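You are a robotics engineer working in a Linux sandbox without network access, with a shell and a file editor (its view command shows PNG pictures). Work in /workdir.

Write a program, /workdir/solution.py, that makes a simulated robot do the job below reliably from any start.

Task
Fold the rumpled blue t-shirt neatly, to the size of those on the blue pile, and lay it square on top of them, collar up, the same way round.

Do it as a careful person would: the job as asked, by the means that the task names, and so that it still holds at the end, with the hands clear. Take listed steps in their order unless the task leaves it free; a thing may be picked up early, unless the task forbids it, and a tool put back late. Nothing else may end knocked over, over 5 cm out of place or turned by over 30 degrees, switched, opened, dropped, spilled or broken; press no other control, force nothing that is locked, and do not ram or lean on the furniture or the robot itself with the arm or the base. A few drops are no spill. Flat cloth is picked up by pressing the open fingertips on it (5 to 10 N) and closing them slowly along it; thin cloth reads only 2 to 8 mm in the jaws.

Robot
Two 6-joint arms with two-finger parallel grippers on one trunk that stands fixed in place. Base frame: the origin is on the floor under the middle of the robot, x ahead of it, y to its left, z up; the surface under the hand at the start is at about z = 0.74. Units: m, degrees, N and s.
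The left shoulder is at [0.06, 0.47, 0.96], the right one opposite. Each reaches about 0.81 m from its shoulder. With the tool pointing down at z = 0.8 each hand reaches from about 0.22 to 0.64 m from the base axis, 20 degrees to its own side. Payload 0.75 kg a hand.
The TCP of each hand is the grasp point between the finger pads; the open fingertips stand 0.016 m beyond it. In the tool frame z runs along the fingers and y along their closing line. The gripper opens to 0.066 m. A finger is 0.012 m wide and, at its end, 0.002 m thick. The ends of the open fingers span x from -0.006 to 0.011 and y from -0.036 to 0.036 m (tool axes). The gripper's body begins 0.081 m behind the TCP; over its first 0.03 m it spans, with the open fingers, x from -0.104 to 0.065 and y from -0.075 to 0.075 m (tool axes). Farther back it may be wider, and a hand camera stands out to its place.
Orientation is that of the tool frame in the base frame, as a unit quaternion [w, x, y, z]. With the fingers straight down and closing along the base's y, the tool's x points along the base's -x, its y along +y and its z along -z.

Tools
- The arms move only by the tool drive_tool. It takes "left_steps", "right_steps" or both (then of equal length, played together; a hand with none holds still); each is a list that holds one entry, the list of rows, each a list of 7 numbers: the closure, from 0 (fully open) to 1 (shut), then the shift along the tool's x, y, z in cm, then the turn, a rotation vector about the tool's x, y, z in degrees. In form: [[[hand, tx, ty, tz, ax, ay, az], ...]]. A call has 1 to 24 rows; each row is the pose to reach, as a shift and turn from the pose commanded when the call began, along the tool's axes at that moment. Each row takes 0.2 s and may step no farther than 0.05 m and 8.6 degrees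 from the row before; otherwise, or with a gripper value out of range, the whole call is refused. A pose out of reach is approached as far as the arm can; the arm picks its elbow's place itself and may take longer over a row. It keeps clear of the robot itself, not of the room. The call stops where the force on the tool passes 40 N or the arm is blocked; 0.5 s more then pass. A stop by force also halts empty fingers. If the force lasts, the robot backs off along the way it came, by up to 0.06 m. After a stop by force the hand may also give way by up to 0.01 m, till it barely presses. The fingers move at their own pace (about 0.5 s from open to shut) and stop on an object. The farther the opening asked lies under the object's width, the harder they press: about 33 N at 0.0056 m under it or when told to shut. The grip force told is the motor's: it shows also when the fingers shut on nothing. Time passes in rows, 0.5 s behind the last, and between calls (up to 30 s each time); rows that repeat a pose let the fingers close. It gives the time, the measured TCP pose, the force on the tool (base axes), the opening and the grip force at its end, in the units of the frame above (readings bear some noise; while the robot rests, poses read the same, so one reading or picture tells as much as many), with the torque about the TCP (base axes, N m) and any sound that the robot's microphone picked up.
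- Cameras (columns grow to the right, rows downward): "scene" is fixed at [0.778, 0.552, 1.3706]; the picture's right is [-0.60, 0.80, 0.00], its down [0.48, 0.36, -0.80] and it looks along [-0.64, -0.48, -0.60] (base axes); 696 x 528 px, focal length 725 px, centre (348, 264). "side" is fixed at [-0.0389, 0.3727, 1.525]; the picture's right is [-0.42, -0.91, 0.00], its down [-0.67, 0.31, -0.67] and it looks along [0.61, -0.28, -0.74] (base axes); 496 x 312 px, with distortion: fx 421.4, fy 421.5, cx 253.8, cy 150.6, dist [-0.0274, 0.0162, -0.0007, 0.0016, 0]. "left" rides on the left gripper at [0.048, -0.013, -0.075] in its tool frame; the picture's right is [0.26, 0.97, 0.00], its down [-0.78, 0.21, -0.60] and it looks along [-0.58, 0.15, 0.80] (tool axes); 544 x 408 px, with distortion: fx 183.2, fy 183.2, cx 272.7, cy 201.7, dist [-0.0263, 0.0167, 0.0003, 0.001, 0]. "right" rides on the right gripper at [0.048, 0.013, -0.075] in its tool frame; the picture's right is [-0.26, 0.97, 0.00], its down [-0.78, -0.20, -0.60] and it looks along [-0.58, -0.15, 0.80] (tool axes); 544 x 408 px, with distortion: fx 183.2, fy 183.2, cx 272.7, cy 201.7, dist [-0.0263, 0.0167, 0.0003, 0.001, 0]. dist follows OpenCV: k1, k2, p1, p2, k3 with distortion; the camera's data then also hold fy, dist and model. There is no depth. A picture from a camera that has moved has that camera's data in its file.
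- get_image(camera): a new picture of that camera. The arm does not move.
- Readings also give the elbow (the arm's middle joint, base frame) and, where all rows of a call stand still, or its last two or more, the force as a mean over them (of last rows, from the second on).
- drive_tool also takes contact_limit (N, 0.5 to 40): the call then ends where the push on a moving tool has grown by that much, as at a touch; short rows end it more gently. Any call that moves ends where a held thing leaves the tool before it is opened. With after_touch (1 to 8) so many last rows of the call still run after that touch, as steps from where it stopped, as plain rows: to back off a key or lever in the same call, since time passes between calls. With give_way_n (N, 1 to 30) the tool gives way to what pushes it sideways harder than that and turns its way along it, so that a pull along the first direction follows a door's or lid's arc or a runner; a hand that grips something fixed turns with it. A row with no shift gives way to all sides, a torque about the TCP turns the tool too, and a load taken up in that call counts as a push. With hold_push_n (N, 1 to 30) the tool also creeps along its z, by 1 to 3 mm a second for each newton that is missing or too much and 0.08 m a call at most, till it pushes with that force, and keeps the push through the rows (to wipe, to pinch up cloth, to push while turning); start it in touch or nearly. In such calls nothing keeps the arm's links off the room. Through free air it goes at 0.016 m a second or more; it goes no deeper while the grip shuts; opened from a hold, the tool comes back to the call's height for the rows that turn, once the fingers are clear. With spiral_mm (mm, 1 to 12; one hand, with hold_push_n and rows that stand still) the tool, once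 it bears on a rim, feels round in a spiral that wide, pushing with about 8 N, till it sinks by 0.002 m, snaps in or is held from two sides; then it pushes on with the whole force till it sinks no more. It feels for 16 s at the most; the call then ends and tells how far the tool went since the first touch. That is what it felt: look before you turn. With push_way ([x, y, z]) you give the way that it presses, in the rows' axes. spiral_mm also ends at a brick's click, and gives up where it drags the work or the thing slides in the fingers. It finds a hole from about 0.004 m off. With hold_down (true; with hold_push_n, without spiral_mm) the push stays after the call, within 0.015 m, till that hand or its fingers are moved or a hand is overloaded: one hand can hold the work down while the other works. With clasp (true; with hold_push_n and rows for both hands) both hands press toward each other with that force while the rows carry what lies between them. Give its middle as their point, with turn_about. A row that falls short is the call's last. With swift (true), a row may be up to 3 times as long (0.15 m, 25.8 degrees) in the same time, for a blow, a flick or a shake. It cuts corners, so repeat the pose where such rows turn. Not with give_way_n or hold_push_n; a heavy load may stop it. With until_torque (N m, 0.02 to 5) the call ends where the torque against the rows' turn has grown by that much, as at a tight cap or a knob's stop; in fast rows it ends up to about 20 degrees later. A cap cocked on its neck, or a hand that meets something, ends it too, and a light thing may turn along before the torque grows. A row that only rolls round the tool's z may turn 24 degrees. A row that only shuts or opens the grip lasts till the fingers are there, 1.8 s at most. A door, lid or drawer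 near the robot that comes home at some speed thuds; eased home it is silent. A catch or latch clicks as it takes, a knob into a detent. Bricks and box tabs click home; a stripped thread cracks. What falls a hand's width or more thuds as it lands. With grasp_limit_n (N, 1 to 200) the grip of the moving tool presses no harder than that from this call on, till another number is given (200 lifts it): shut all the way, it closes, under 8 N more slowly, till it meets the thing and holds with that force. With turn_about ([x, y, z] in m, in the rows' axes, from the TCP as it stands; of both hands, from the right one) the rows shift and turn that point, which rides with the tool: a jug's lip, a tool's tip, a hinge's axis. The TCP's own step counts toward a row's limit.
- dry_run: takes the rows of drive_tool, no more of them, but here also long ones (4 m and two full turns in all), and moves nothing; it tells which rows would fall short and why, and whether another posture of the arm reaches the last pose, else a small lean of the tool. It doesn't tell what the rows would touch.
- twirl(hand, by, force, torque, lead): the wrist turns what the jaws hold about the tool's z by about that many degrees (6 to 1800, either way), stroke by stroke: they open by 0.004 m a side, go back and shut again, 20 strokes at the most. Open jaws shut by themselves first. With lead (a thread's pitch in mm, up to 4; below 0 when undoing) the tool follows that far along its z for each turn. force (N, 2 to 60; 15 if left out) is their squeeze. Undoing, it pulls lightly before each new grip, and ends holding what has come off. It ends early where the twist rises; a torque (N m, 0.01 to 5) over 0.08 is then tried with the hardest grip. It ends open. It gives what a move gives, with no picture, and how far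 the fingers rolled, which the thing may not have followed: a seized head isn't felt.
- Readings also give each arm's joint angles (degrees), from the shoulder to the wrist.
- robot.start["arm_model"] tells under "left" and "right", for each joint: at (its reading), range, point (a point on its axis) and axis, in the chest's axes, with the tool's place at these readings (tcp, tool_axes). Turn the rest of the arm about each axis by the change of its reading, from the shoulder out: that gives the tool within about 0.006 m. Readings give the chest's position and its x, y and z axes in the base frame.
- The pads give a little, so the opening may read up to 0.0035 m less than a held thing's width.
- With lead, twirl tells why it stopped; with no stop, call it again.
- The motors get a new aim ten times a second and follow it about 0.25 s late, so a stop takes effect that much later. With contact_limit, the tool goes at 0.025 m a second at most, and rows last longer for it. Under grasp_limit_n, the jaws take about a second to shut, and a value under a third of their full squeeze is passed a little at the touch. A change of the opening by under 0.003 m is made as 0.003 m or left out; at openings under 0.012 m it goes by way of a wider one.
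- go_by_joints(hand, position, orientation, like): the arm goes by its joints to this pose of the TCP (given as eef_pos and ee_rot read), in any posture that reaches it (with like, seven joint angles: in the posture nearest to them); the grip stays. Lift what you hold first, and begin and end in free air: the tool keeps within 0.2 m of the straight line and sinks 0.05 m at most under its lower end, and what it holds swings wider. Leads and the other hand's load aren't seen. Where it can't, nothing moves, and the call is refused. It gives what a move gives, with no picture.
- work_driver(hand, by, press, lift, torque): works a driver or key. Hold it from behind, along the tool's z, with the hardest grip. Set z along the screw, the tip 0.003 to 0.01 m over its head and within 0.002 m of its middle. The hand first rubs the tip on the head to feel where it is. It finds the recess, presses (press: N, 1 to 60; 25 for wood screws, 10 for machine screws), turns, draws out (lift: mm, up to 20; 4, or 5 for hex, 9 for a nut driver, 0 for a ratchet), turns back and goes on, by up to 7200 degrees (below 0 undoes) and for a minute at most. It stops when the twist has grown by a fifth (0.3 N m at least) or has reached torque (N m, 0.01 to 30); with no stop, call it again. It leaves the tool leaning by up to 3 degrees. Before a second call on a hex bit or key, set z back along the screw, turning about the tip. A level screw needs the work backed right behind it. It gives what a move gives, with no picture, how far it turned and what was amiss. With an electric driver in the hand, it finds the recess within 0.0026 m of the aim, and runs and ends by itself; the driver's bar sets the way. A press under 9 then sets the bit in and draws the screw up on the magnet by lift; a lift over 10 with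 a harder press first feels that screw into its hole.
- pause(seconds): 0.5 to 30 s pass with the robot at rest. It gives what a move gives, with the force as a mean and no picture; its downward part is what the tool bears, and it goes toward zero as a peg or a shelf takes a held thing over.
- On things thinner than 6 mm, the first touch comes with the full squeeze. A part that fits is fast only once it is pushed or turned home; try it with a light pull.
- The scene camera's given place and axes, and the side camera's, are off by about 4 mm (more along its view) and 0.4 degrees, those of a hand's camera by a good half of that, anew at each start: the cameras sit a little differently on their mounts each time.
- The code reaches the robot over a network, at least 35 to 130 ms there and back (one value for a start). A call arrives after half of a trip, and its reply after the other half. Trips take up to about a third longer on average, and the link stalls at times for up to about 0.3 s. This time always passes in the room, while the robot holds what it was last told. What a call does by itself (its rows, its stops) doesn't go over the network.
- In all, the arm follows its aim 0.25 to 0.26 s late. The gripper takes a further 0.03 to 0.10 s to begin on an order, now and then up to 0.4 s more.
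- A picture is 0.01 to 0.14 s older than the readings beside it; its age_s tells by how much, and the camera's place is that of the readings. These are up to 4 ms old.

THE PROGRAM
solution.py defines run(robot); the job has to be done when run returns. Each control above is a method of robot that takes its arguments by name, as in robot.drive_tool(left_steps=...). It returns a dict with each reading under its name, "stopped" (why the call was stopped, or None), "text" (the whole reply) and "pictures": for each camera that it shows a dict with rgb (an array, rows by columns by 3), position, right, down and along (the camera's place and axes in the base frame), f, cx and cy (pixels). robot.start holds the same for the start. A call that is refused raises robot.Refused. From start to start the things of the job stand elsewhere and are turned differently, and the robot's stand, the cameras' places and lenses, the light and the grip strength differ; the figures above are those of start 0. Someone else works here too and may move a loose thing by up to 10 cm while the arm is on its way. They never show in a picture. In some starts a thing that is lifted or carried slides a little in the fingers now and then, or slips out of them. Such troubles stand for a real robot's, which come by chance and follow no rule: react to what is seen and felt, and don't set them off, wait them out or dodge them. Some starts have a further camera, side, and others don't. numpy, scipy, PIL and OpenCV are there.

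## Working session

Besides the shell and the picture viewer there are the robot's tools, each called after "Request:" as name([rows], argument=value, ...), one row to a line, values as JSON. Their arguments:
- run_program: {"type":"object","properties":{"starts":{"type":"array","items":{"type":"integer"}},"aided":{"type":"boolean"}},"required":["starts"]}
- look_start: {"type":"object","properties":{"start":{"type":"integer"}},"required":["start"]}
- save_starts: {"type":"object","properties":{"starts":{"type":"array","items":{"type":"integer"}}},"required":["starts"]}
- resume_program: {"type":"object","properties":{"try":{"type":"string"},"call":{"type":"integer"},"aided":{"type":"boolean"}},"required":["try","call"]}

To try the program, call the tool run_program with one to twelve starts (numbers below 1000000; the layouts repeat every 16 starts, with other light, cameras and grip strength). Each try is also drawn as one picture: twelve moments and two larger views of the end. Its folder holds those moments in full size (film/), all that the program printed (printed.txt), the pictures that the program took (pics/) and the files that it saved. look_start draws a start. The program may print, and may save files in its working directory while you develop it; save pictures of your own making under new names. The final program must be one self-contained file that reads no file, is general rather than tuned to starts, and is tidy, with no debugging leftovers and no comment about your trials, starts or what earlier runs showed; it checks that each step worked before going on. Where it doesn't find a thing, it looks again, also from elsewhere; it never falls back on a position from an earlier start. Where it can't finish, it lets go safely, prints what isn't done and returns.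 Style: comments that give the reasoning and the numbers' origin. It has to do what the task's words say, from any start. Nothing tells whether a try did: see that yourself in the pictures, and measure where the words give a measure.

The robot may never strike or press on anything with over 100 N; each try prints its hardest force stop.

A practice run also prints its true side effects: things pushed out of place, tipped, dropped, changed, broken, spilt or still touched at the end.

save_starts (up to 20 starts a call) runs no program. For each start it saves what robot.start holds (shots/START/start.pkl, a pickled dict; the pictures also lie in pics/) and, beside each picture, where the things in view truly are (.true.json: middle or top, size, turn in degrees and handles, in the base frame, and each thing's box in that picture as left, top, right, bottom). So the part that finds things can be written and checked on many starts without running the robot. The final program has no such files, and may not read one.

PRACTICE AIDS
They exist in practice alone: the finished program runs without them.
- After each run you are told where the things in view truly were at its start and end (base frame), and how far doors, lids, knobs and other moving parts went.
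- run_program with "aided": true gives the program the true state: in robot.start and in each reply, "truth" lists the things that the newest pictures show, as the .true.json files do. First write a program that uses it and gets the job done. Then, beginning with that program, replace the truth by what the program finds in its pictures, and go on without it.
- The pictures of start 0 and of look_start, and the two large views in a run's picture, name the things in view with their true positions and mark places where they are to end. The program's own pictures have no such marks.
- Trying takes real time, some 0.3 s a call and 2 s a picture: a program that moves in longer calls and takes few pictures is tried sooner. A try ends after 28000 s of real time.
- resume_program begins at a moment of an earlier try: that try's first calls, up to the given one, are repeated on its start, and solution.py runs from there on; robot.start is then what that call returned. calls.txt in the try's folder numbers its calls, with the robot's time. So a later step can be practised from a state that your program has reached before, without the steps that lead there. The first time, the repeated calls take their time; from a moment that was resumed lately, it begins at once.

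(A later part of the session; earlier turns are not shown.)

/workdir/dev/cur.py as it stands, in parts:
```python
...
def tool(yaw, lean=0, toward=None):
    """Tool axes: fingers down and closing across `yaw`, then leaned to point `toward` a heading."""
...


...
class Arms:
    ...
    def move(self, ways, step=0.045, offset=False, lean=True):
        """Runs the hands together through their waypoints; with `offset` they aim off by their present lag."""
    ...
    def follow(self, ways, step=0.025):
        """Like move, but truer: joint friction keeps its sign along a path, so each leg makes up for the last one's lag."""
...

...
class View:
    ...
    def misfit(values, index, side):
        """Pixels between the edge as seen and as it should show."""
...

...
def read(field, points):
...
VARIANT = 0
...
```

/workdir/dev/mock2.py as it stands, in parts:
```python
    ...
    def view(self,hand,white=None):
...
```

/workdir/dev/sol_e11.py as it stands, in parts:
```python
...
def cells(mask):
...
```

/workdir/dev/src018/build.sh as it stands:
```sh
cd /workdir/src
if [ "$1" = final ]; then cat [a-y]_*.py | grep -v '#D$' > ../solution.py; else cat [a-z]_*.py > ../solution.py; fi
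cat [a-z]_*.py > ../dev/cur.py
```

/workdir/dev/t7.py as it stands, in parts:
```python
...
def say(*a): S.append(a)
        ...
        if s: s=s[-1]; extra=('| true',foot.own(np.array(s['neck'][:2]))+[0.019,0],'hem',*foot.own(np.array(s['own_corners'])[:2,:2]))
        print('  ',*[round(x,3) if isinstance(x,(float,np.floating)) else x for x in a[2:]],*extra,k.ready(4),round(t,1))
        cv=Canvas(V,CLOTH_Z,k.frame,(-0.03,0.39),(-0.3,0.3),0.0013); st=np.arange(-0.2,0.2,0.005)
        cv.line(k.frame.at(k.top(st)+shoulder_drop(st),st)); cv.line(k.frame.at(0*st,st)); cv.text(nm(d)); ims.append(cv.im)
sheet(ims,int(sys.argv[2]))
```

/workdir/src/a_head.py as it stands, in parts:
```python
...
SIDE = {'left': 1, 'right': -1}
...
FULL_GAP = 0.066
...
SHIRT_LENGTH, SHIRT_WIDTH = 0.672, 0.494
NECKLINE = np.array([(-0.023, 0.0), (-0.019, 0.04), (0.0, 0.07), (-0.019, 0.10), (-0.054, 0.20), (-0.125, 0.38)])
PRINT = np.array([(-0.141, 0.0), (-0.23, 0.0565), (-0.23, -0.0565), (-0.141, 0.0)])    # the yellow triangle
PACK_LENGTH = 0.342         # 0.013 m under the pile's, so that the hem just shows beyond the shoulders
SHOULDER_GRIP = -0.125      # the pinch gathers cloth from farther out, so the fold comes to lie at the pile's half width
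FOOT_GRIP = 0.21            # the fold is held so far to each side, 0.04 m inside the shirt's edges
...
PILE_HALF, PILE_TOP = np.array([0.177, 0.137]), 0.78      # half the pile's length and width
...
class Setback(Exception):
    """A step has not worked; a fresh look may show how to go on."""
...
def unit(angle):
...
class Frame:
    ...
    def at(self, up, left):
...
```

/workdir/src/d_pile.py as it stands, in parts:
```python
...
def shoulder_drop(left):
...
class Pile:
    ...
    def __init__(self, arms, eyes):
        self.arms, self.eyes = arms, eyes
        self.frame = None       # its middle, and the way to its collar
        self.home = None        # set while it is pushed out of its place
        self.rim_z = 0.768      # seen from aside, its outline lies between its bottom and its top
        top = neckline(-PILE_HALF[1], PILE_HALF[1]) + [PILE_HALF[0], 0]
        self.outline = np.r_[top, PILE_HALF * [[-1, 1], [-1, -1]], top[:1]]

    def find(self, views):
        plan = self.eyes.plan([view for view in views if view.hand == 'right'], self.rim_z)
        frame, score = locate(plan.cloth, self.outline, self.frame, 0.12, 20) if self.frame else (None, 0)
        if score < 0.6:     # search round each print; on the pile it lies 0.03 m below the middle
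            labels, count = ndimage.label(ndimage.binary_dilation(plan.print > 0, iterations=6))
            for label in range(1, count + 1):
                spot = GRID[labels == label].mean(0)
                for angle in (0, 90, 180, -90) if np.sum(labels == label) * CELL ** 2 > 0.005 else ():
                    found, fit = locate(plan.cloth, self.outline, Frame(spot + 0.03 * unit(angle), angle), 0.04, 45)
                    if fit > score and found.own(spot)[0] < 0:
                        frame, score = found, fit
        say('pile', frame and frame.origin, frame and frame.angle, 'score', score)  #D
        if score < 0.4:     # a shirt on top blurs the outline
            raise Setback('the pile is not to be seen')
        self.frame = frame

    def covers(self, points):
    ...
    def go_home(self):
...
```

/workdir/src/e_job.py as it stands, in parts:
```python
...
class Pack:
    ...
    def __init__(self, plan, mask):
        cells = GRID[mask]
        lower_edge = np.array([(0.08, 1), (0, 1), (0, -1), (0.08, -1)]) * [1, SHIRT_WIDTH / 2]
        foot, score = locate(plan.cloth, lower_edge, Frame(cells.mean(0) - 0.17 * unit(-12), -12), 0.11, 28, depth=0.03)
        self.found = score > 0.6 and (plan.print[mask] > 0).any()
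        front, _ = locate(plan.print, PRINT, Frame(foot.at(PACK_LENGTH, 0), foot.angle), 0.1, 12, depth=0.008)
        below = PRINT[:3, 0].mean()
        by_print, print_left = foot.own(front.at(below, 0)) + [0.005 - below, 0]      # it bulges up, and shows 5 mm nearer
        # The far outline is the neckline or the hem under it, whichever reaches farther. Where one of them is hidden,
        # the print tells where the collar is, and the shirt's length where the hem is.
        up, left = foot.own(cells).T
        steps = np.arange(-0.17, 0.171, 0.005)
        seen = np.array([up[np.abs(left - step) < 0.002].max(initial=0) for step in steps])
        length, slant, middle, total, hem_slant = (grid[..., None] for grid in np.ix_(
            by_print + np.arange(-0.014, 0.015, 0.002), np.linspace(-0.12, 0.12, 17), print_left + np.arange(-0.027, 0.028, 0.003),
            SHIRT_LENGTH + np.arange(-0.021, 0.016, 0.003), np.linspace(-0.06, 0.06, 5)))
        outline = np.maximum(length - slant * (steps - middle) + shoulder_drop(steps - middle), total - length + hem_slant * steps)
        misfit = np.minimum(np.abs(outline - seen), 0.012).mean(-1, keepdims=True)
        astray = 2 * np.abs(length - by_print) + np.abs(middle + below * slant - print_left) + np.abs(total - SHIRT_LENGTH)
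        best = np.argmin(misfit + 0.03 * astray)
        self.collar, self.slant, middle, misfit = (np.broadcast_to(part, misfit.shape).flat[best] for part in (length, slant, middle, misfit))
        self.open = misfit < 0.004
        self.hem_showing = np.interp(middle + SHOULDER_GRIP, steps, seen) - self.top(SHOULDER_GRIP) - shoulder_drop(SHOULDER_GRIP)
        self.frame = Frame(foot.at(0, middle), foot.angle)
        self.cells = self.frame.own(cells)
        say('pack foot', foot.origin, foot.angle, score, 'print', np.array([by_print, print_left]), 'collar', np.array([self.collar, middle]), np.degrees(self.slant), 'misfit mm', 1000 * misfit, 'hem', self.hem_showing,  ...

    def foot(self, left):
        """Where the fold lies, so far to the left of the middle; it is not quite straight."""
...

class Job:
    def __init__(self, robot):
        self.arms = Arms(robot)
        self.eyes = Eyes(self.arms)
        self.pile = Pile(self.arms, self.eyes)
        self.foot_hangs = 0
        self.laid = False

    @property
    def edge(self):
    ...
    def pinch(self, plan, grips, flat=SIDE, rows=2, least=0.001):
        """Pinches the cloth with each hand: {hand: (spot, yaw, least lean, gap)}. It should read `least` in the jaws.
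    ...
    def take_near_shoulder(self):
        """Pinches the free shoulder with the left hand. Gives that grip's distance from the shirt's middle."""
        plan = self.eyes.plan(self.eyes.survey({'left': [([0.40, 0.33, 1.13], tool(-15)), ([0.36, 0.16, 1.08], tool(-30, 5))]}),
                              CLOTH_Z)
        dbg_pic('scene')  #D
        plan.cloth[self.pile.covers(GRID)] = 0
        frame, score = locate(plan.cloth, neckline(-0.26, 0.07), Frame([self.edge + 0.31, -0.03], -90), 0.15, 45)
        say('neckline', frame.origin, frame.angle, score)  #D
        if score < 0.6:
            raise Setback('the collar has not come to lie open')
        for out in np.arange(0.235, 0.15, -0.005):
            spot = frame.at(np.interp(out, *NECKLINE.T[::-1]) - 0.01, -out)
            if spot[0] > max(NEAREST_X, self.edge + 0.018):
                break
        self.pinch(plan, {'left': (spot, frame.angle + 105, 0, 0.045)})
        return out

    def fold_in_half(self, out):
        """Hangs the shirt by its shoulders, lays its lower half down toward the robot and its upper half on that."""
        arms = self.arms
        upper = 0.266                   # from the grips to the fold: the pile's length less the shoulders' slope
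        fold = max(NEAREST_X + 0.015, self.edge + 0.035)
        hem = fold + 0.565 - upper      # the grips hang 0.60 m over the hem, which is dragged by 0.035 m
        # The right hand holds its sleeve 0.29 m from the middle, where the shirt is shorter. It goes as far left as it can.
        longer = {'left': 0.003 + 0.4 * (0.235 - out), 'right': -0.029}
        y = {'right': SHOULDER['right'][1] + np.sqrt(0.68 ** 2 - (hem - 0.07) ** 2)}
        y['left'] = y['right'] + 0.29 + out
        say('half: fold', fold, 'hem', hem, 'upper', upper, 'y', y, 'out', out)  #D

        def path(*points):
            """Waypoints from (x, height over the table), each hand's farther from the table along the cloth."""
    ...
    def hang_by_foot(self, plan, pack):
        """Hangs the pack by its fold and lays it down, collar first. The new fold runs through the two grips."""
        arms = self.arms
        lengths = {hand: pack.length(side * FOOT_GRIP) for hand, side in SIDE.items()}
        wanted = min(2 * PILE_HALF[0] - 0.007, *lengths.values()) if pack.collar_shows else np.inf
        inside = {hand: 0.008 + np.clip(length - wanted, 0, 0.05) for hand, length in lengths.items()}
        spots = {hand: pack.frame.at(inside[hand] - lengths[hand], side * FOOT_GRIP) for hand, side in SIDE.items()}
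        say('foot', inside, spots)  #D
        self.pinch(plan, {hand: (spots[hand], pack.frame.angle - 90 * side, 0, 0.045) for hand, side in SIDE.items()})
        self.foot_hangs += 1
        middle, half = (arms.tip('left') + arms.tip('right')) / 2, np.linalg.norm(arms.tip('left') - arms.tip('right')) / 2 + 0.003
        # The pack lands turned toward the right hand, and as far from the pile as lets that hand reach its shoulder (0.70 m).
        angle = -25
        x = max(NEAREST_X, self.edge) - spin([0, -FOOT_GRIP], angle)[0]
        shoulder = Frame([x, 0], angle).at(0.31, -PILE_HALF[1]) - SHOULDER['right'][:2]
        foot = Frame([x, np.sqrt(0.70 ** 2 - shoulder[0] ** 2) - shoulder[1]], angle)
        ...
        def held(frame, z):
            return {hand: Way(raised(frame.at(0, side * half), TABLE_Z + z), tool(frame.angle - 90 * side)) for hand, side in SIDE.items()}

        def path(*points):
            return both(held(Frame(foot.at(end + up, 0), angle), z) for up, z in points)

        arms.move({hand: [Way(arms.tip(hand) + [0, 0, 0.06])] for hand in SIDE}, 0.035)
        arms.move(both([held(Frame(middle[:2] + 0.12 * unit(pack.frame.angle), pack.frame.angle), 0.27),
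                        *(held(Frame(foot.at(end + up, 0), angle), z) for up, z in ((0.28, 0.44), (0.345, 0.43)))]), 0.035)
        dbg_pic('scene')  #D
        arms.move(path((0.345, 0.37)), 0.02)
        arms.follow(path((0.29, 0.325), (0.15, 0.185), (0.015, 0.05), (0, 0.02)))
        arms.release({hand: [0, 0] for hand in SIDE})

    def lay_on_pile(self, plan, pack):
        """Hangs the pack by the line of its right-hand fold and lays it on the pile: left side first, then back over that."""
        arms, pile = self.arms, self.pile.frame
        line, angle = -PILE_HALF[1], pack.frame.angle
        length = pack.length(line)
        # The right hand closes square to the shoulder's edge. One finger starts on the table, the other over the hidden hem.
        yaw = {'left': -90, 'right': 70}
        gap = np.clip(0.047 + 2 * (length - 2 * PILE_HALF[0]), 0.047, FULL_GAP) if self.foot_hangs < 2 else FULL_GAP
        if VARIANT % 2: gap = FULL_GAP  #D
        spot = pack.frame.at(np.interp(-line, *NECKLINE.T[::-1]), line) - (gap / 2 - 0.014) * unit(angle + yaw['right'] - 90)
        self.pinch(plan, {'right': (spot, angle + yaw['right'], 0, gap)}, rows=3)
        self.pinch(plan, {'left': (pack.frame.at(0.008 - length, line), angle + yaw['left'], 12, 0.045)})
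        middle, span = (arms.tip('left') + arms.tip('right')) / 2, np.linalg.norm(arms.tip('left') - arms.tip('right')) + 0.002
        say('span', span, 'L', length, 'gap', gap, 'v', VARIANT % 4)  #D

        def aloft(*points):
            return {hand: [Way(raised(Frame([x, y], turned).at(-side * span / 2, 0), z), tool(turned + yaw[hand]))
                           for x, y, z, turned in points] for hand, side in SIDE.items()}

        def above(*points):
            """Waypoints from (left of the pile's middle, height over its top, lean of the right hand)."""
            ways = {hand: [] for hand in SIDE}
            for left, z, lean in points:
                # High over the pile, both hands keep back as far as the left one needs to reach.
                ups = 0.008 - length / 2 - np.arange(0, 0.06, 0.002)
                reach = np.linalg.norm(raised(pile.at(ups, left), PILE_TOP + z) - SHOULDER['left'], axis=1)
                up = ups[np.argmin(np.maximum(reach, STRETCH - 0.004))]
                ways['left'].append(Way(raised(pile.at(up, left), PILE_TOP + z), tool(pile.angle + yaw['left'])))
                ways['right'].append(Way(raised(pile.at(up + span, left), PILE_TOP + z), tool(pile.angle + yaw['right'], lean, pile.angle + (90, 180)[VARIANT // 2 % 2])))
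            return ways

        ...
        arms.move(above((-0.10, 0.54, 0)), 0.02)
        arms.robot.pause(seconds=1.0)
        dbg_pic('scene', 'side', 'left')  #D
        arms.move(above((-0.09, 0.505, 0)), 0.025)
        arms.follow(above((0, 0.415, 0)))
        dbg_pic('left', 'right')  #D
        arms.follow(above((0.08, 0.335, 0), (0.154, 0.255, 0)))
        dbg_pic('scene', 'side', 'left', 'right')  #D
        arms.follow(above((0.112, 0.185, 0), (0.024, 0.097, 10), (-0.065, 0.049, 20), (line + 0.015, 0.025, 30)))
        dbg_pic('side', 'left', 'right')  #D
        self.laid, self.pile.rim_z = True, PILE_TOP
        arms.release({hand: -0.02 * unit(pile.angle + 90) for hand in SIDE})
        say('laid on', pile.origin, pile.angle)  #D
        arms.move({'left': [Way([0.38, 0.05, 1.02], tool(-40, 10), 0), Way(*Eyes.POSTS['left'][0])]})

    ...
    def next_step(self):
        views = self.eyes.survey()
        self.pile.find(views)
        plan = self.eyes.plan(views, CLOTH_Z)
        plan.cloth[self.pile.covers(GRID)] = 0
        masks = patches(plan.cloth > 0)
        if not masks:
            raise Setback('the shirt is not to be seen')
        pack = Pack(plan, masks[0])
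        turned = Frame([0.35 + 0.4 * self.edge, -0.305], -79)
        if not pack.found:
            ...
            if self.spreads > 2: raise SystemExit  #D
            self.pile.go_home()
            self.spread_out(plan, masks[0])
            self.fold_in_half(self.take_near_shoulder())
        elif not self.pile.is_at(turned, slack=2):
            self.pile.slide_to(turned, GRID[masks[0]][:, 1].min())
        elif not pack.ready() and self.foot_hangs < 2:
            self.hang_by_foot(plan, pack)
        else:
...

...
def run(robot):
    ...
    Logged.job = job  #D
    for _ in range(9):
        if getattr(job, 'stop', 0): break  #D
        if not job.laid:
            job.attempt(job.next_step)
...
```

View /workdir/dev/v.png

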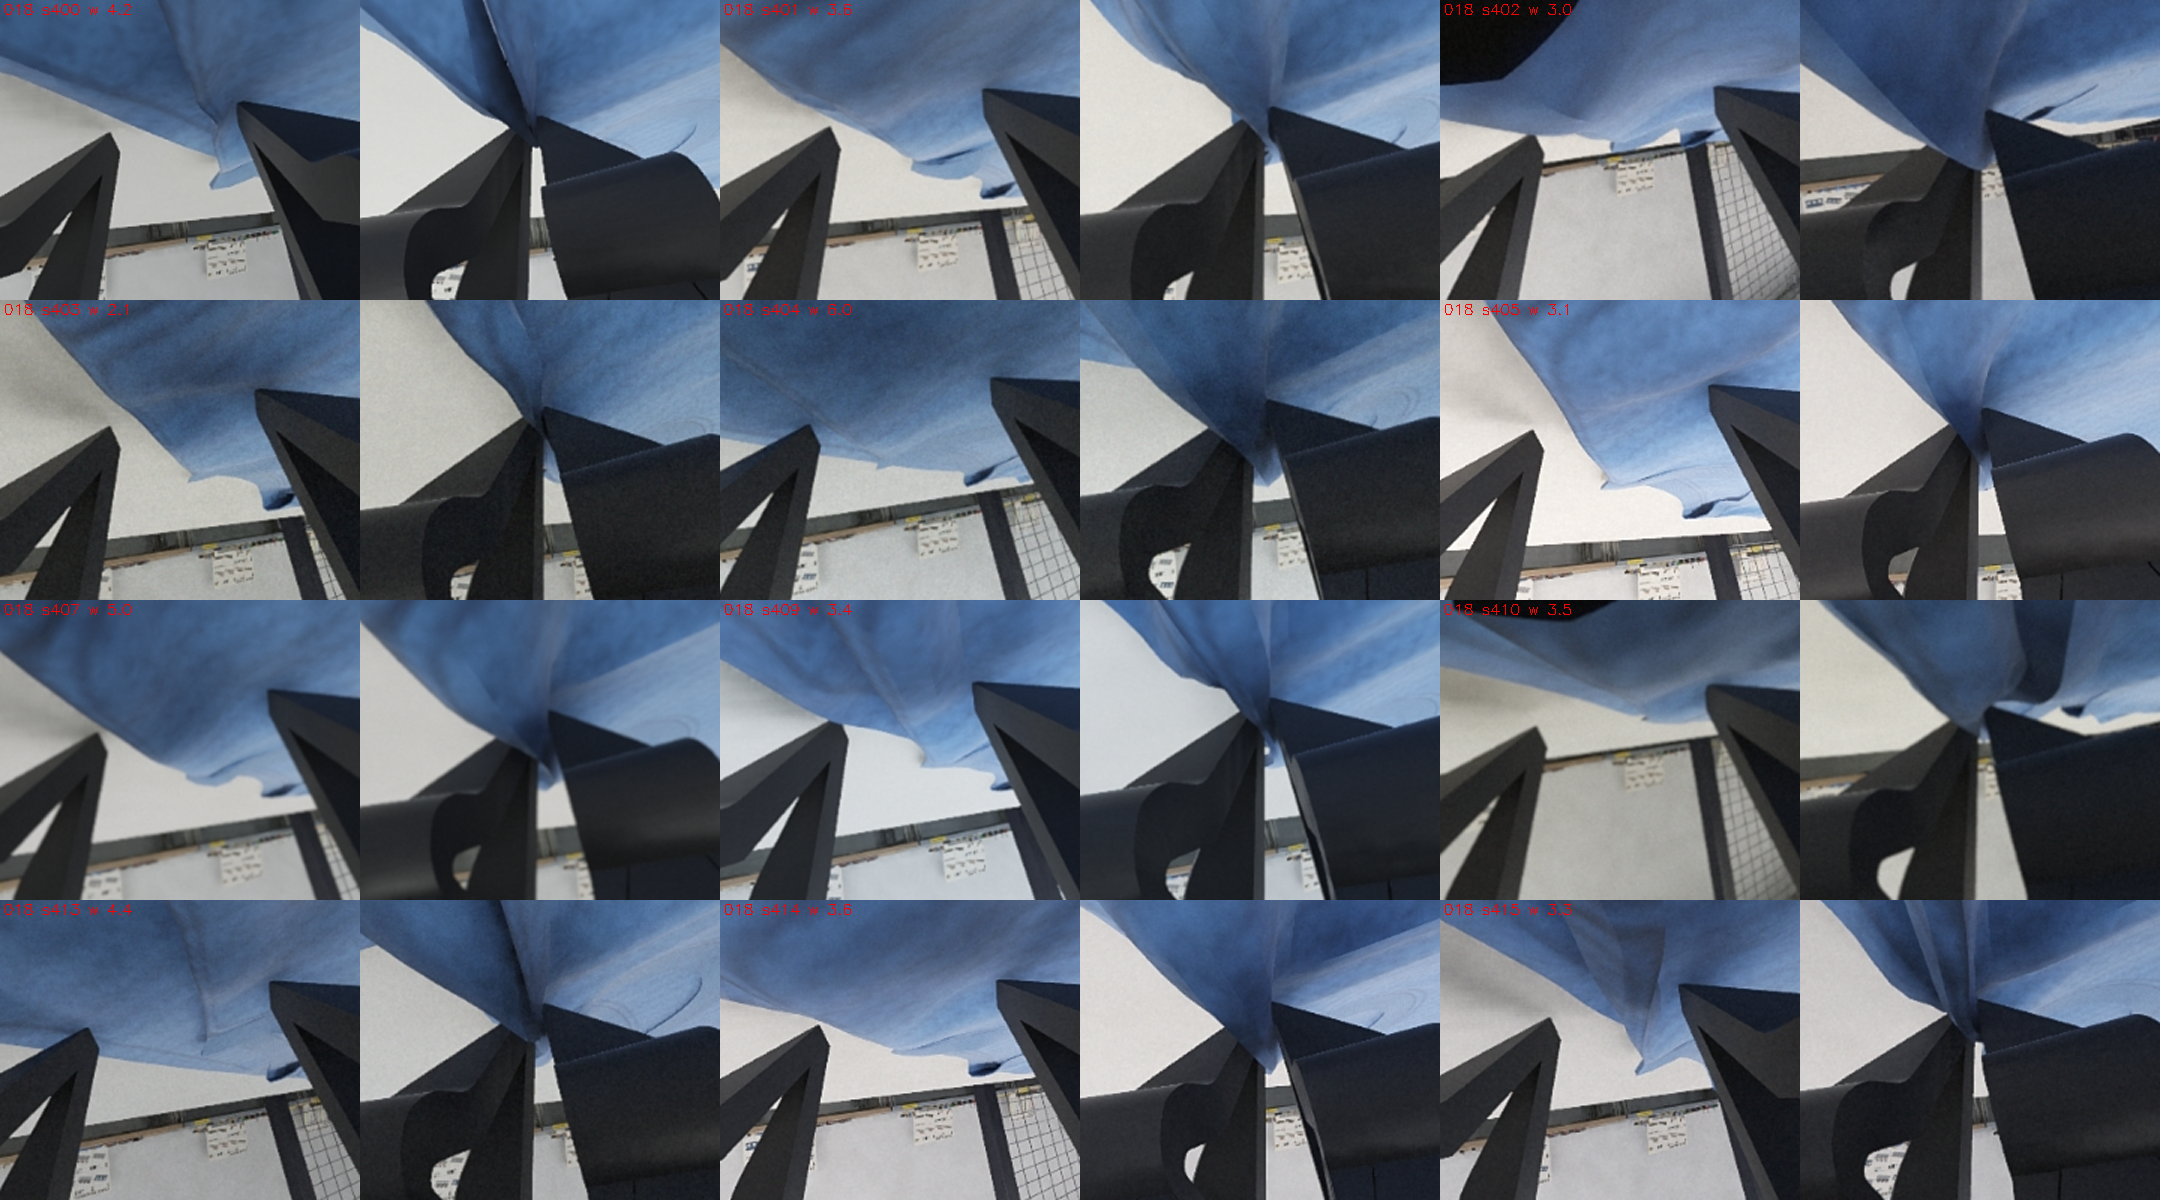

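```bash
cd /workdir && python - <<'EOF'
p='src/e_job.py'; s=open(p).read()
def rep(a,b,n=1):
    global s
    assert s.count(a)>=1,a
    s=s.replace(a,b) if n==0 else s.replace(a,b,n)
a=s.index("        self.collar, self.slant, middle, misfit ="); b=s.index("class Job:")
s=s[:a]+'''        self.length, slant, self.middle, misfit = (np.broadcast_to(part, misfit.shape).flat[best] for part in (length, slant, middle, misfit))
        self.frame, self.cells, self.open = foot, np.c_[up, left], misfit < 0.004
        self.skew = (slant + self.middle / self.length) / 2     # a slanting fold both tilts the collar and sets it aside
        self.shoulder = np.array([self.length - slant * SHOULDER_GRIP + shoulder_drop(SHOULDER_GRIP), self.middle + SHOULDER_GRIP])
        self.hem_showing = np.interp(self.shoulder[1], steps, seen) - self.shoulder[0]
        say('pack foot', foot.origin, foot.angle, score, 'print', np.array([by_print, print_left]), 'collar', np.array([self.length, self.middle]), np.degrees(slant), 'skew', np.degrees(self.skew), 'misfit mm', 1000 * misfit, 'hem', self.hem_showing, 'foot', [round(self.fold(u), 3) for u in (0.21, 0.137, 0, -0.137, -0.21)])  #D
        self.slant = slant  #D

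    def fold(self, left):
        """Where the fold lies, so far to the left of the middle; it is not quite straight."""
        return np.clip(self.cells[np.abs(self.cells[:, 1] - left) < 0.008, 0].min(initial=1), -0.02, 0.04)

    def ready(self, hangs):
        """Square, and short enough for one pinch to take the hem along with the shoulder. Each further hang gains less."""
        skew, hem = ((0, np.inf), (3.5, 0.009), (6, 0.004), (np.inf, -np.inf))[min(hangs, 3)]
        return abs(np.degrees(self.skew)) <= skew and self.hem_showing > hem and (self.open or hangs > 1)


'''+s[b:]
rep("""        lengths = {hand: pack.length(side * FOOT_GRIP) for hand, side in SIDE.items()}
        wanted = min(2 * PILE_HALF[0] - 0.007, *lengths.values()) if pack.collar_shows else np.inf
        inside = {hand: 0.008 + np.clip(length - wanted, 0, 0.05) for hand, length in lengths.items()}
        spots = {hand: pack.frame.at(inside[hand] - lengths[hand], side * FOOT_GRIP) for hand, side in SIDE.items()}
""","""        # A pinch up to 0.014 m inside the fold keeps the length; farther in, it takes the rest off the upper layer.
        lengths = {hand: pack.length - pack.skew * side * FOOT_GRIP - pack.fold(side * FOOT_GRIP) for hand, side in SIDE.items()}
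        wanted = min(PACK_LENGTH, min(lengths.values()) + 0.012) if self.foot_hangs and pack.open else np.inf
        inside = {hand: np.clip(0.014 + length - wanted, 0.008, 0.06) for hand, length in lengths.items()}
        spots = {hand: pack.frame.at(pack.fold(side * FOOT_GRIP) + inside[hand], side * FOOT_GRIP) for hand, side in SIDE.items()}
""")
rep("((0.28, 0.44), (0.345, 0.43))","((0.29, 0.44), (0.375, 0.42))")
rep("""        arms.move(path((0.345, 0.37)), 0.02)
        arms.follow(path((0.29, 0.325), (0.15, 0.185), (0.015, 0.05), (0, 0.02)))
""","""        # The hands stay a little farther out than they are high, so that the cloth is drawn along and does not curl under.
        arms.move(path((0.375, 0.365)), 0.02)
        arms.follow(path((0.32, 0.31), (0.165, 0.175), (0.015, 0.05), (0, 0.02)))
""")
rep("""        line, angle = -PILE_HALF[1], pack.frame.angle
        length = pack.length(line)
        # The right hand closes square to the shoulder's edge. One finger starts on the table, the other over the hidden hem.
        yaw = {'left': -90, 'right': 70}
        gap = np.clip(0.047 + 2 * (length - 2 * PILE_HALF[0]), 0.047, FULL_GAP) if self.foot_hangs < 2 else FULL_GAP
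        if VARIANT % 2: gap = FULL_GAP  #D
        spot = pack.frame.at(np.interp(-line, *NECKLINE.T[::-1]), line) - (gap / 2 - 0.014) * unit(angle + yaw['right'] - 90)
        self.pinch(plan, {'right': (spot, angle + yaw['right'], 0, gap)}, rows=3)
        self.pinch(plan, {'left': (pack.frame.at(0.008 - length, line), angle + yaw['left'], 12, 0.045)})
""","""        line, angle = pack.middle - PILE_HALF[1] - 0.003, pack.frame.angle
        length = max(pack.length, SHIRT_LENGTH - pack.length)
        # The right hand closes square to the shoulder's edge. One finger starts 0.012 m beyond it, on the hem.
        yaw, gap = {'left': -90, 'right': 70}, 0.055
        spot = pack.frame.at(*pack.shoulder) - (gap / 2 - 0.012) * unit(angle + yaw['right'] - 90)
        self.pinch(plan, {'right': (spot, angle + yaw['right'], 0, gap)}, rows=3)
        self.pinch(plan, {'left': (pack.frame.at(pack.fold(line) + 0.008, line), angle + yaw['left'], 12, 0.045)})
""")
rep("say('span', span, 'L', length, 'gap', gap, 'v', VARIANT % 4)","say('span', span, 'L', pack.length, 'hem', pack.hem_showing, 'hangs', self.foot_hangs)")
rep("ups = 0.008 - length / 2 - np","ups = 0.018 - length / 2 - np")
rep("pile.at(up + span, left), PILE_TOP + z), tool(pile.angle + yaw['right'], lean, pile.angle + (90, 180)[VARIANT // 2 % 2])))","pile.at(up + span, left + 0.011), PILE_TOP + z), tool(pile.angle + yaw['right'], lean, pile.angle + 90)))")
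rep("(line + 0.015, 0.025, 30)","(0.015 - PILE_HALF[1], 0.025, 30)")
rep("upper = 0.266 ","upper = 0.256 ")
rep("elif not pack.ready() and self.foot_hangs < 2:","elif not pack.ready(self.foot_hangs):")
rep("            self.pile.go_home()\n","            self.pile.go_home()\n            self.foot_hangs = 0\n")
rep("spot = frame.at(np.interp(out, *NECKLINE.T[::-1]) - 0.01, -out)","spot = frame.at(shoulder_drop(out) - 0.01, -out)")
rep("        self.laid, self.pile.rim_z = True, PILE_TOP\n","        self.pile.laden = True\n")
rep("        self.laid = False\n","")
rep("job.laid","job.pile.laden",0)
rep("    for _ in range(9):","    for _ in range(10):")
open(p,'w').write(s)
p='src/d_pile.py'; s=open(p).read()
rep("        self.rim_z = 0.768      # seen from aside, its outline lies between its bottom and its top\n","        self.laden = False      # set once the shirt lies on it\n")
rep("""        plan = self.eyes.plan([view for view in views if view.hand == 'right'], self.rim_z)
""","""        # Seen from aside, its outline lies some 12 mm under its top, or at its top with one more shirt on it.
        plan = self.eyes.plan([view for view in views if view.hand == 'right'], PILE_TOP - 0.012 * (not self.laden))
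""")
rep("""        if score < 0.4:     # a shirt on top blurs the outline
            raise Setback('the pile is not to be seen')
        self.frame = frame
""","""        if score > 0.4:
            self.frame = frame
        elif not self.laden:    # if the shirt hangs over and hides the outline, the reckoning of the pushes has to do
            raise Setback('the pile is not to be seen')
""")
open(p,'w').write(s)
p='src/a_head.py'; s=open(p).read()
rep("PACK_LENGTH = 0.342         # 0.013 m","PACK_LENGTH = 0.341         # 0.013 m")
open(p,'w').write(s)
EOF
bash src/build.sh; sed -i 's/cv.line(k.frame.at(k.top(st)+shoulder_drop(st),st))/cv.line(k.frame.at(k.length-k.slant*st+shoulder_drop(st),st+k.middle)); cv.dot(k.frame.at(*k.shoulder))/; s/k.ready(4)/k.ready(1)/' dev/t7.py; S=400,404,413 A=1 python dev/t7.py 018 4 | cut -c1-200; cat dev/mock2.py | head -70; python dev/mock2.py 0 14 109
```

```text
018 s400
   4.0 0.797 print [0.336 0.013] collar [0.336 0.013] 0.0 skew 1.136 misfit mm 12.0 hem -0.024 foot [-0.004, -0.001, 0.014, -0.002, -0.003] | true [0.184 0.012] hem [0.293 0.232] [ 0.257 -0.216] False
   4.0 0.794 print [0.336 0.017] collar [0.336 0.017] 0.0 skew 1.455 misfit mm 12.0 hem -0.023 foot [-0.004, -0.001, 0.014, -0.001, -0.003] | true [0.184 0.014] hem [0.293 0.234] [ 0.257 -0.214] False
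   -23.5 0.91 print [ 0.346 -0.001] collar [ 0.352 -0.007] -2.578 skew -1.88 misfit mm 2.104 hem 0.005 foot [-0.001, -0.002, 0.0, 0.0, -0.001] | true [ 0.35  -0.009] hem [0.313 0.243] [ 0.313 -0.233] 
018 s404
   0.0 0.943 print [0.358 0.008] collar [0.358 0.008] 0.0 skew 0.66 misfit mm 12.0 hem -0.04 foot [0.007, 0.001, 0.001, -0.001, 0.001] | true [0.175 0.022] hem [0.3   0.214] [ 0.279 -0.234] False 0.8
   0.0 0.942 print [0.358 0.008] collar [0.358 0.008] 0.0 skew 0.66 misfit mm 12.0 hem -0.04 foot [0.005, 0.001, 0.001, -0.001, 0.003] | true [0.175 0.022] hem [0.3   0.214] [ 0.279 -0.234] False 0.8
   -0.5 0.94 print [0.358 0.009] collar [0.358 0.009] 0.0 skew 0.681 misfit mm 12.0 hem -0.039 foot [0.005, -0.003, -0.001, -0.0, 0.002] | true [0.174 0.021] hem [0.298 0.215] [ 0.281 -0.234] False 0.
   -25.0 0.966 print [0.359 0.014] collar [0.355 0.026] 2.578 skew 3.388 misfit mm 1.522 hem 0.001 foot [0.002, -0.001, -0.001, -0.001, -0.001] | true [0.359 0.022] hem [0.331 0.211] [ 0.25  -0.242] F
   -25.5 0.939 print [ 0.34  -0.003] collar [ 0.342 -0.006] -0.859 skew -0.891 misfit mm 2.021 hem 0.032 foot [-0.002, 0.003, -0.001, 0.001, 0.002] | true [ 0.346 -0.008] hem [0.327 0.25 ] [ 0.333 -0.
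018 s413
   2.0 0.849 print [0.322 0.011] collar [0.322 0.011] 0.0 skew 1.014 misfit mm 12.0 hem -0.003 foot [0.006, -0.0, -0.003, 0.006, -0.0] | true [0.136 0.021] hem [0.266 0.238] [ 0.251 -0.218] False 0.7
   2.0 0.853 print [0.324 0.011] collar [0.324 0.011] 0.0 skew 0.996 misfit mm 12.0 hem -0.005 foot [0.006, -0.0, -0.003, 0.006, -0.0] | true [0.136 0.021] hem [0.266 0.238] [ 0.251 -0.218] False 0.8
   2.0 0.851 print [0.322 0.012] collar [0.322 0.012] 0.0 skew 1.036 misfit mm 12.0 hem -0.003 foot [0.006, -0.002, -0.001, 0.006, -0.0] | true [0.136 0.021] hem [0.266 0.238] [ 0.251 -0.218] False 0.
   2.0 0.849 print [0.322 0.011] collar [0.322 0.011] 0.0 skew 1.014 misfit mm 12.0 hem -0.002 foot [0.006, -0.0, -0.003, 0.008, -0.0] | true [0.136 0.021] hem [0.266 0.238] [ 0.251 -0.218] False 0.7
   2.0 0.848 print [0.322 0.012] collar [0.322 0.012] 0.0 skew 1.036 misfit mm 12.0 hem -0.003 foot [0.006, -0.002, -0.001, 0.006, -0.0] | true [0.136 0.021] hem [0.266 0.238] [ 0.251 -0.218] False 0.
   2.0 0.847 print [0.322 0.012] collar [0.322 0.012] 0.0 skew 1.036 misfit mm 12.0 hem -0.003 foot [0.006, -0.002, -0.001, 0.006, -0.0] | true [0.136 0.021] hem [0.266 0.238] [ 0.251 -0.218] False 0.
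   -25.5 0.882 print [ 0.329 -0.001] collar [ 0.331 -0.016] -4.297 skew -3.52 misfit mm 1.476 hem 0.04 foot [-0.0, -0.001, -0.001, 0.003, -0.005] | true [ 0.326 -0.016] hem [0.328 0.257] [ 0.331 -0.23
   -25.0 0.865 print [ 0.327 -0.007] collar [ 0.327 -0.007] 0.0 skew -0.588 misfit mm 1.593 hem 0.047 foot [-0.002, 0.001, -0.001, 0.0, -0.004] | true [ 0.328 -0.019] hem [0.334 0.254] [ 0.342 -0.234]
import sys,pickle,json,os,numpy as np
src=open('/workdir/dev/mock.py').read(); exec(src[:src.index("EV={}")])
os.makedirs('/tmp/mock',exist_ok=True); os.chdir('/tmp/mock')
for n in sys.argv[1:] or ['0']:
    if os.path.exists('dbg.txt'): os.remove('dbg.txt')
    g={}; argv=sys.argv; exec(compile(open('/workdir/dev/nv.py').read().replace("exec(open('/workdir/dev/cur.py').read())",""),'nv','exec').co_consts and open('/workdir/dev/cur.py').read(),g)
    keep=g['say']; exec(open('/workdir/dev/nv.py').read().replace("exec(open('/workdir/dev/cur.py').read())",""),g); g['say']=keep
    d=g['glob'].glob(f'/workdir/runs/01[23]_start{n}')[0]; L=[x for k,x in g['events'](d) if k=='look']; e=g['E'](); V0=e.group(L[0]); V1=e.group(L[1])
    GRID,Frame,cv2=g['GRID'],g['Frame'],g['cv2']; S={'stage':0}
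    def fill(img,pts): cv2.fillPoly(img,[np.round((pts-g['GRID_ORIGIN'])/0.002)[:,::-1].astype(np.int32)],1)
    class P: pass
    real_plan=g['Eyes'].plan
    def plan(self,views,z):
        job=g['Logged'].job
        if S['stage']==0: return real_plan(self,[v for v in V0 if v.hand in {w.hand for w in views}],z)
        if S['stage']==1: return real_plan(self,V1,z)
        p=P(); p.cloth=-np.ones(GRID.shape[:2],np.float32); p.print=p.cloth.copy(); f=job.pile.frame
        fill(p.cloth,f.at(*job.pile.outline.T)); fill(p.print,f.at(*(g['PRINT']+[0.177,0]).T))
        if not job.laid:
            k=S['pack']; top=g['neckline'](-0.3,0.3); top[:,0]=np.minimum(top[:,0],0 if S['stage']>2 else -0.07)
            fill(p.cloth,k.at(*np.r_[top,[(-0.24,0.3),(-0.24,0.247),(-0.36,0.247),(-0.36,-0.247),(-0.24,-0.247),(-0.24,-0.3)]].T)); fill(p.print,k.at(*g['PRINT'].T))
        return p
    g['Eyes'].plan=plan; g['drift']=lambda *a:(np.zeros(2),1.0); g['calibrate']=lambda v,t,d:t.update(e.table)
    def view(self,hand,white=None):
        v=P(); v.hand=hand; v.wrist=np.eye(3); v.error=np.zeros(3); self.white[hand]=1; return v
    g['Eyes'].view=view
    def wrap(name,stage,dx=None):
        f=getattr(g['Job'],name)
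        def w(self,*a):
            r=f(self,*a); S['stage']=stage
            if dx is not None:
                m=(self.arms.tip('left')+self.arms.tip('right'))/2; d_=self.arms.tip('left')-self.arms.tip('right'); a_=g['heading'](d_)-90; S['pack']=Frame(m[:2]+dx*g['unit'](a_)+[0,0.025 if stage==2 else 0],a_)
            return r
        setattr(g['Job'],name,w)
    wrap('spread_out',1); wrap('fold_in_half',2,0.08); wrap('hang_by_foot',3,0.348)
    m=M(int(n)%16); g['run'](m)
    print(n,'t',round(m.t,1)); print(''.join(l[:170].rstrip()+'\n' for l in open('dbg.txt') if ('!!' in l or 'SETB' in l or (os.environ.get('V') and l[0] not in ' ['))),end='')Traceback (most recent call last):
  File "/workdir/dev/mock2.py", line 36, in <module>
    m=M(int(n)%16); g['run'](m)
                    ~~~~~~~~^^^
  File "<string>", line 1017, in run
  File "<string>", line 1002, in attempt
  File "<string>", line 964, in next_step
  File "<string>", line 608, in find
  File "/workdir/dev/mock2.py", line 19, in plan
    if not job.laid:
           ^^^^^^^^
AttributeError: 'Job' object has no attribute 'laid'
```

```bash
cd /workdir && sed -i "s/if not job.laid:/if not job.pile.laden:/; s/(-0.36,/(-0.342,/g; s/fill(p.print,k.at(\*g\['PRINT'\].T))/fill(p.print,k.at(*(g['PRINT']-[0.005,0]).T)); S['stage']>2 and fill(p.cloth,k.at(*np.array([(-0.012,0.247),(-0.1,0.247),(-0.1,-0.247),(-0.012,-0.247)]).T))/; s/3,0.348)/3,0.332)/" dev/mock2.py && V=1 python dev/mock2.py 0 | cut -c1-200; python dev/mock2.py 14 109
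```

```text
The shirt lies folded on the pile.
0 t 258.0
variant 7
pile [ 0.462 -0.285] 1.5 score 0.8999394
pack foot [0.293 0.209] 4.0 0.4208081 print [ 0.267 -0.033] collar [ 0.267 -0.033] 0.0 skew -3.571 misfit mm 12.0 hem -0.007 foot [-0.006, 0.04, 0.04, -0.003, 0.001]
marks 0.046 [0.497 0.478] [ 0.361 -0.038] 0.533
pinch left [0.495 0.472] shift [0. 0.] agree 1.0
pinch right [ 0.361 -0.038] shift [0. 0.] agree 1.0
neckline [ 0.547 -0.064] -86.0 0.7911174
pinch left [ 0.307 -0.003] shift [0. 0.] agree 1.0
half: fold 0.29 hem 0.599 upper 0.256 y {'right': -0.04273076403747461, 'left': 0.48226923596252536} out 0.235
pile [ 0.462 -0.285] 1.5 score 0.95863855
pack foot [0.289 0.261] -3.5 0.9872229 print [ 0.344 -0.   ] collar [ 0.344 -0.   ] 0.0 skew -0.021 misfit mm 12.0 hem -0.043 foot [0.002, 0.001, 0.001, 0.001, 0.001]
push (array([0.1  , 0.137]), array([ 0., -1.]), 0.06999999999999999) goal [ 0.447 -0.305] -79.0 limit -0.054
pile [ 0.448 -0.353] -25.894 score 0.9637013
push (array([-0.1  , -0.137]), array([0., 1.]), 0.09) goal [ 0.447 -0.305] -79.0 limit -0.054
pile [ 0.509 -0.289] -61.114 score 0.97270924
push (array([0.075, 0.137]), array([ 0., -1.]), 0.06) goal [ 0.447 -0.305] -79.0 limit -0.054
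pile [ 0.452 -0.309] -78.724 score 0.95825905
push None goal [ 0.447 -0.305] -79.0 limit -0.054
pile [ 0.452 -0.309] -78.724 score 0.95825905
pack foot [0.289 0.261] -3.5 0.9872229 print [ 0.344 -0.   ] collar [ 0.344 -0.   ] 0.0 skew -0.021 misfit mm 12.0 hem -0.043 foot [0.002, 0.001, 0.001, 0.001, 0.001]
foot {'left': 0.008, 'right': 0.008} {'left': array([0.311, 0.47 ]), 'right': array([0.286, 0.05 ])}
pinch left [0.311 0.47 ] shift [0. 0.] agree 1.0
pinch right [0.286 0.05 ] shift [0. 0.] agree 1.0
pile [ 0.452 -0.309] -78.724 score 0.8995015
pack foot [0.364 0.245] -25.0 0.9924283 print [0.342 0.   ] collar [0.344 0.003] 0.859 skew 0.68 misfit mm 0.578 hem 0.013 foot [0.0, 0.0, -0.0, -0.0, -0.001]
pinch right [0.59  0.011] shift [0. 0.] agree 1.0
pinch left [0.313 0.118] shift [0. 0.] agree 1.0
span 0.299 L 0.344 hem 0.013 hangs 1
laid on [ 0.452 -0.309] -78.724
stack [0. 0.] 0.0 0.9376404 overhang 0.002
push (array([ 0.075, -0.137]), array([0., 1.]), 0.09) goal [ 0.462 -0.285] 1.5 limit inf
pile [ 0.534 -0.272] -52.309 score 0.9771057
push (array([0.184, 0.06 ]), array([-1.,  0.]), 0.06) goal [ 0.462 -0.285] 1.5 limit inf
pile [ 0.492 -0.23 ] -38.221 score 0.9648928
push (array([-0.1  ,  0.137]), array([ 0., -1.]), 0.07999999999999999) goal [ 0.462 -0.285] 1.5 limit inf
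pile [ 0.461 -0.303] -6.914 score 0.96021426
push (array([ 0.1  , -0.137]), array([0., 1.]), 0.02) goal [ 0.462 -0.285] 1.5 limit inf
pile [ 0.462 -0.283] 0.913 score 0.97138774
push None goal [ 0.462 -0.285] 1.5 limit inf
stack [-0.  0.] 0.5 0.9540981 overhang 0.001
The shirt lies folded on the pile.
14 t 271.8
The shirt lies folded on the pile.
109 t 257.6
```

```bash
cd /workdir && grep -H "SETBACK" runs/01[4-8]_*/dbg.txt | cut -c1-170; ls runs | cut -c1-3 | uniq -c | tr '\n' ' '
```

```text
runs/016_start208/dbg.txt:SETBACK the shirt has left the left hand
runs/016_start208/dbg.txt:SETBACK the left hand does not reach its place
runs/016_start208/dbg.txt:SETBACK the left hand does not reach its place
runs/016_start208/dbg.txt:SETBACK the left hand does not reach its place
runs/016_start208/dbg.txt:SETBACK the left hand does not reach its place
runs/016_start208/dbg.txt:SETBACK the left hand does not reach its place
runs/016_start208/dbg.txt:SETBACK the left hand does not reach its place
runs/016_start209/dbg.txt:SETBACK the pile is not to be seen
runs/016_start210/dbg.txt:SETBACK stopped in row 4 (left hand): the force on the tool passed its limit at 40 N (the readings are from after the stop); the commanded pose 
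runs/016_start210/dbg.txt:SETBACK stopped in row 2 (left hand): the force on the tool passed its limit at 40 N (the readings are from after the stop); the commanded pose 
runs/016_start210/dbg.txt:SETBACK stopped in row 3 (left hand): the arm was blocked; the commanded pose is now the measured one
runs/016_start210/dbg.txt:SETBACK stopped in row 3 (left hand): the arm was blocked; the commanded pose is now the measured one
runs/016_start210/dbg.txt:SETBACK stopped in row 4 (left hand): the arm was blocked; the commanded pose is now the measured one
runs/016_start210/dbg.txt:SETBACK stopped in row 4 (left hand): the arm was blocked; the commanded pose is now the measured one
runs/016_start211/dbg.txt:SETBACK stopped in row 6 (right hand): the force on the tool passed its limit at 40 N (the readings are from after the stop); the commanded pose
runs/016_start212/dbg.txt:SETBACK the pile is not to be seen
runs/016_start212/dbg.txt:SETBACK the pile is not to be seen
runs/016_start213/dbg.txt:SETBACK the left hand does not reach its place
runs/016_start213/dbg.txt:SETBACK the left hand does not reach its place
runs/016_start213/dbg.txt:SETBACK the left hand does not reach its place
runs/016_start213/dbg.txt:SETBACK the left hand does not reach its place
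runs/016_start213/dbg.txt:SETBACK the left hand does not reach its place
runs/016_start213/dbg.txt:SETBACK the left hand does not reach its place
runs/016_start213/dbg.txt:SETBACK the left hand does not reach its place
runs/016_start215/dbg.txt:SETBACK the pile is not to be seen
runs/016_start217/dbg.txt:SETBACK stopped in row 6 (right hand): the force on the tool passed its limit at 40 N (the readings are from after the stop); the commanded pose
runs/016_start218/dbg.txt:SETBACK the left hand does not reach its place
runs/016_start218/dbg.txt:SETBACK the left hand does not reach its place
runs/016_start218/dbg.txt:SETBACK the left hand does not reach its place
runs/016_start218/dbg.txt:SETBACK the left hand does not reach its place
runs/016_start218/dbg.txt:SETBACK the left hand does not reach its place
runs/016_start218/dbg.txt:SETBACK the left hand does not reach its place
runs/016_start218/dbg.txt:SETBACK the left hand does not reach its place
runs/016_start220/dbg.txt:SETBACK the shirt has left the left hand
runs/016_start221/dbg.txt:SETBACK the pile is not to be seen
runs/016_start223/dbg.txt:SETBACK stopped in row 6 (left hand): the arm was blocked; the commanded pose is now the measured one
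runs/016_start223/dbg.txt:SETBACK the left hand does not reach its place
runs/016_start223/dbg.txt:SETBACK the left hand does not reach its place
runs/016_start223/dbg.txt:SETBACK the left hand does not reach its place
runs/016_start223/dbg.txt:SETBACK the left hand does not reach its place
runs/016_start223/dbg.txt:SETBACK the left hand does not reach its place
runs/016_start223/dbg.txt:SETBACK the left hand does not reach its place
runs/017_start305/dbg.txt:SETBACK the pile has not slid to its place
runs/017_start318/dbg.txt:SETBACK stopped in row 8 (right hand): the force on the tool passed its limit at 40 N (the readings are from after the stop); the commanded pose
runs/017_start319/dbg.txt:SETBACK the shirt has left the right hand
runs/017_start319/dbg.txt:SETBACK the shirt has left the left hand
runs/018_start404/dbg.txt:SETBACK stopped in row 12 (right hand): the force on the tool passed its limit at 40 N (the readings are from after the stop); the commanded pos
runs/018_start405/dbg.txt:SETBACK the pile is not to be seen
runs/018_start405/dbg.txt:SETBACK the pile is not to be seen
runs/018_start409/dbg.txt:SETBACK the right hand does not reach its place
runs/018_start409/dbg.txt:SETBACK the right hand does not reach its place
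runs/018_start413/dbg.txt:SETBACK the right hand does not reach its place
runs/018_start413/dbg.txt:SETBACK the right hand does not reach its place
runs/018_start413/dbg.txt:SETBACK the right hand does not reach its place
runs/018_start413/dbg.txt:SETBACK the right hand does not reach its place
runs/018_start414/dbg.txt:SETBACK stopped in row 12 (right hand): the force on the tool passed its limit at 40 N (the readings are from after the stop); the commanded pos
      1 002       4 003      12 004      12 005      12 006      12 007       4 008      12 009       1 010      12 011      12 012       6 013       1 014       1 015      12 016      12 017      12 018 
```

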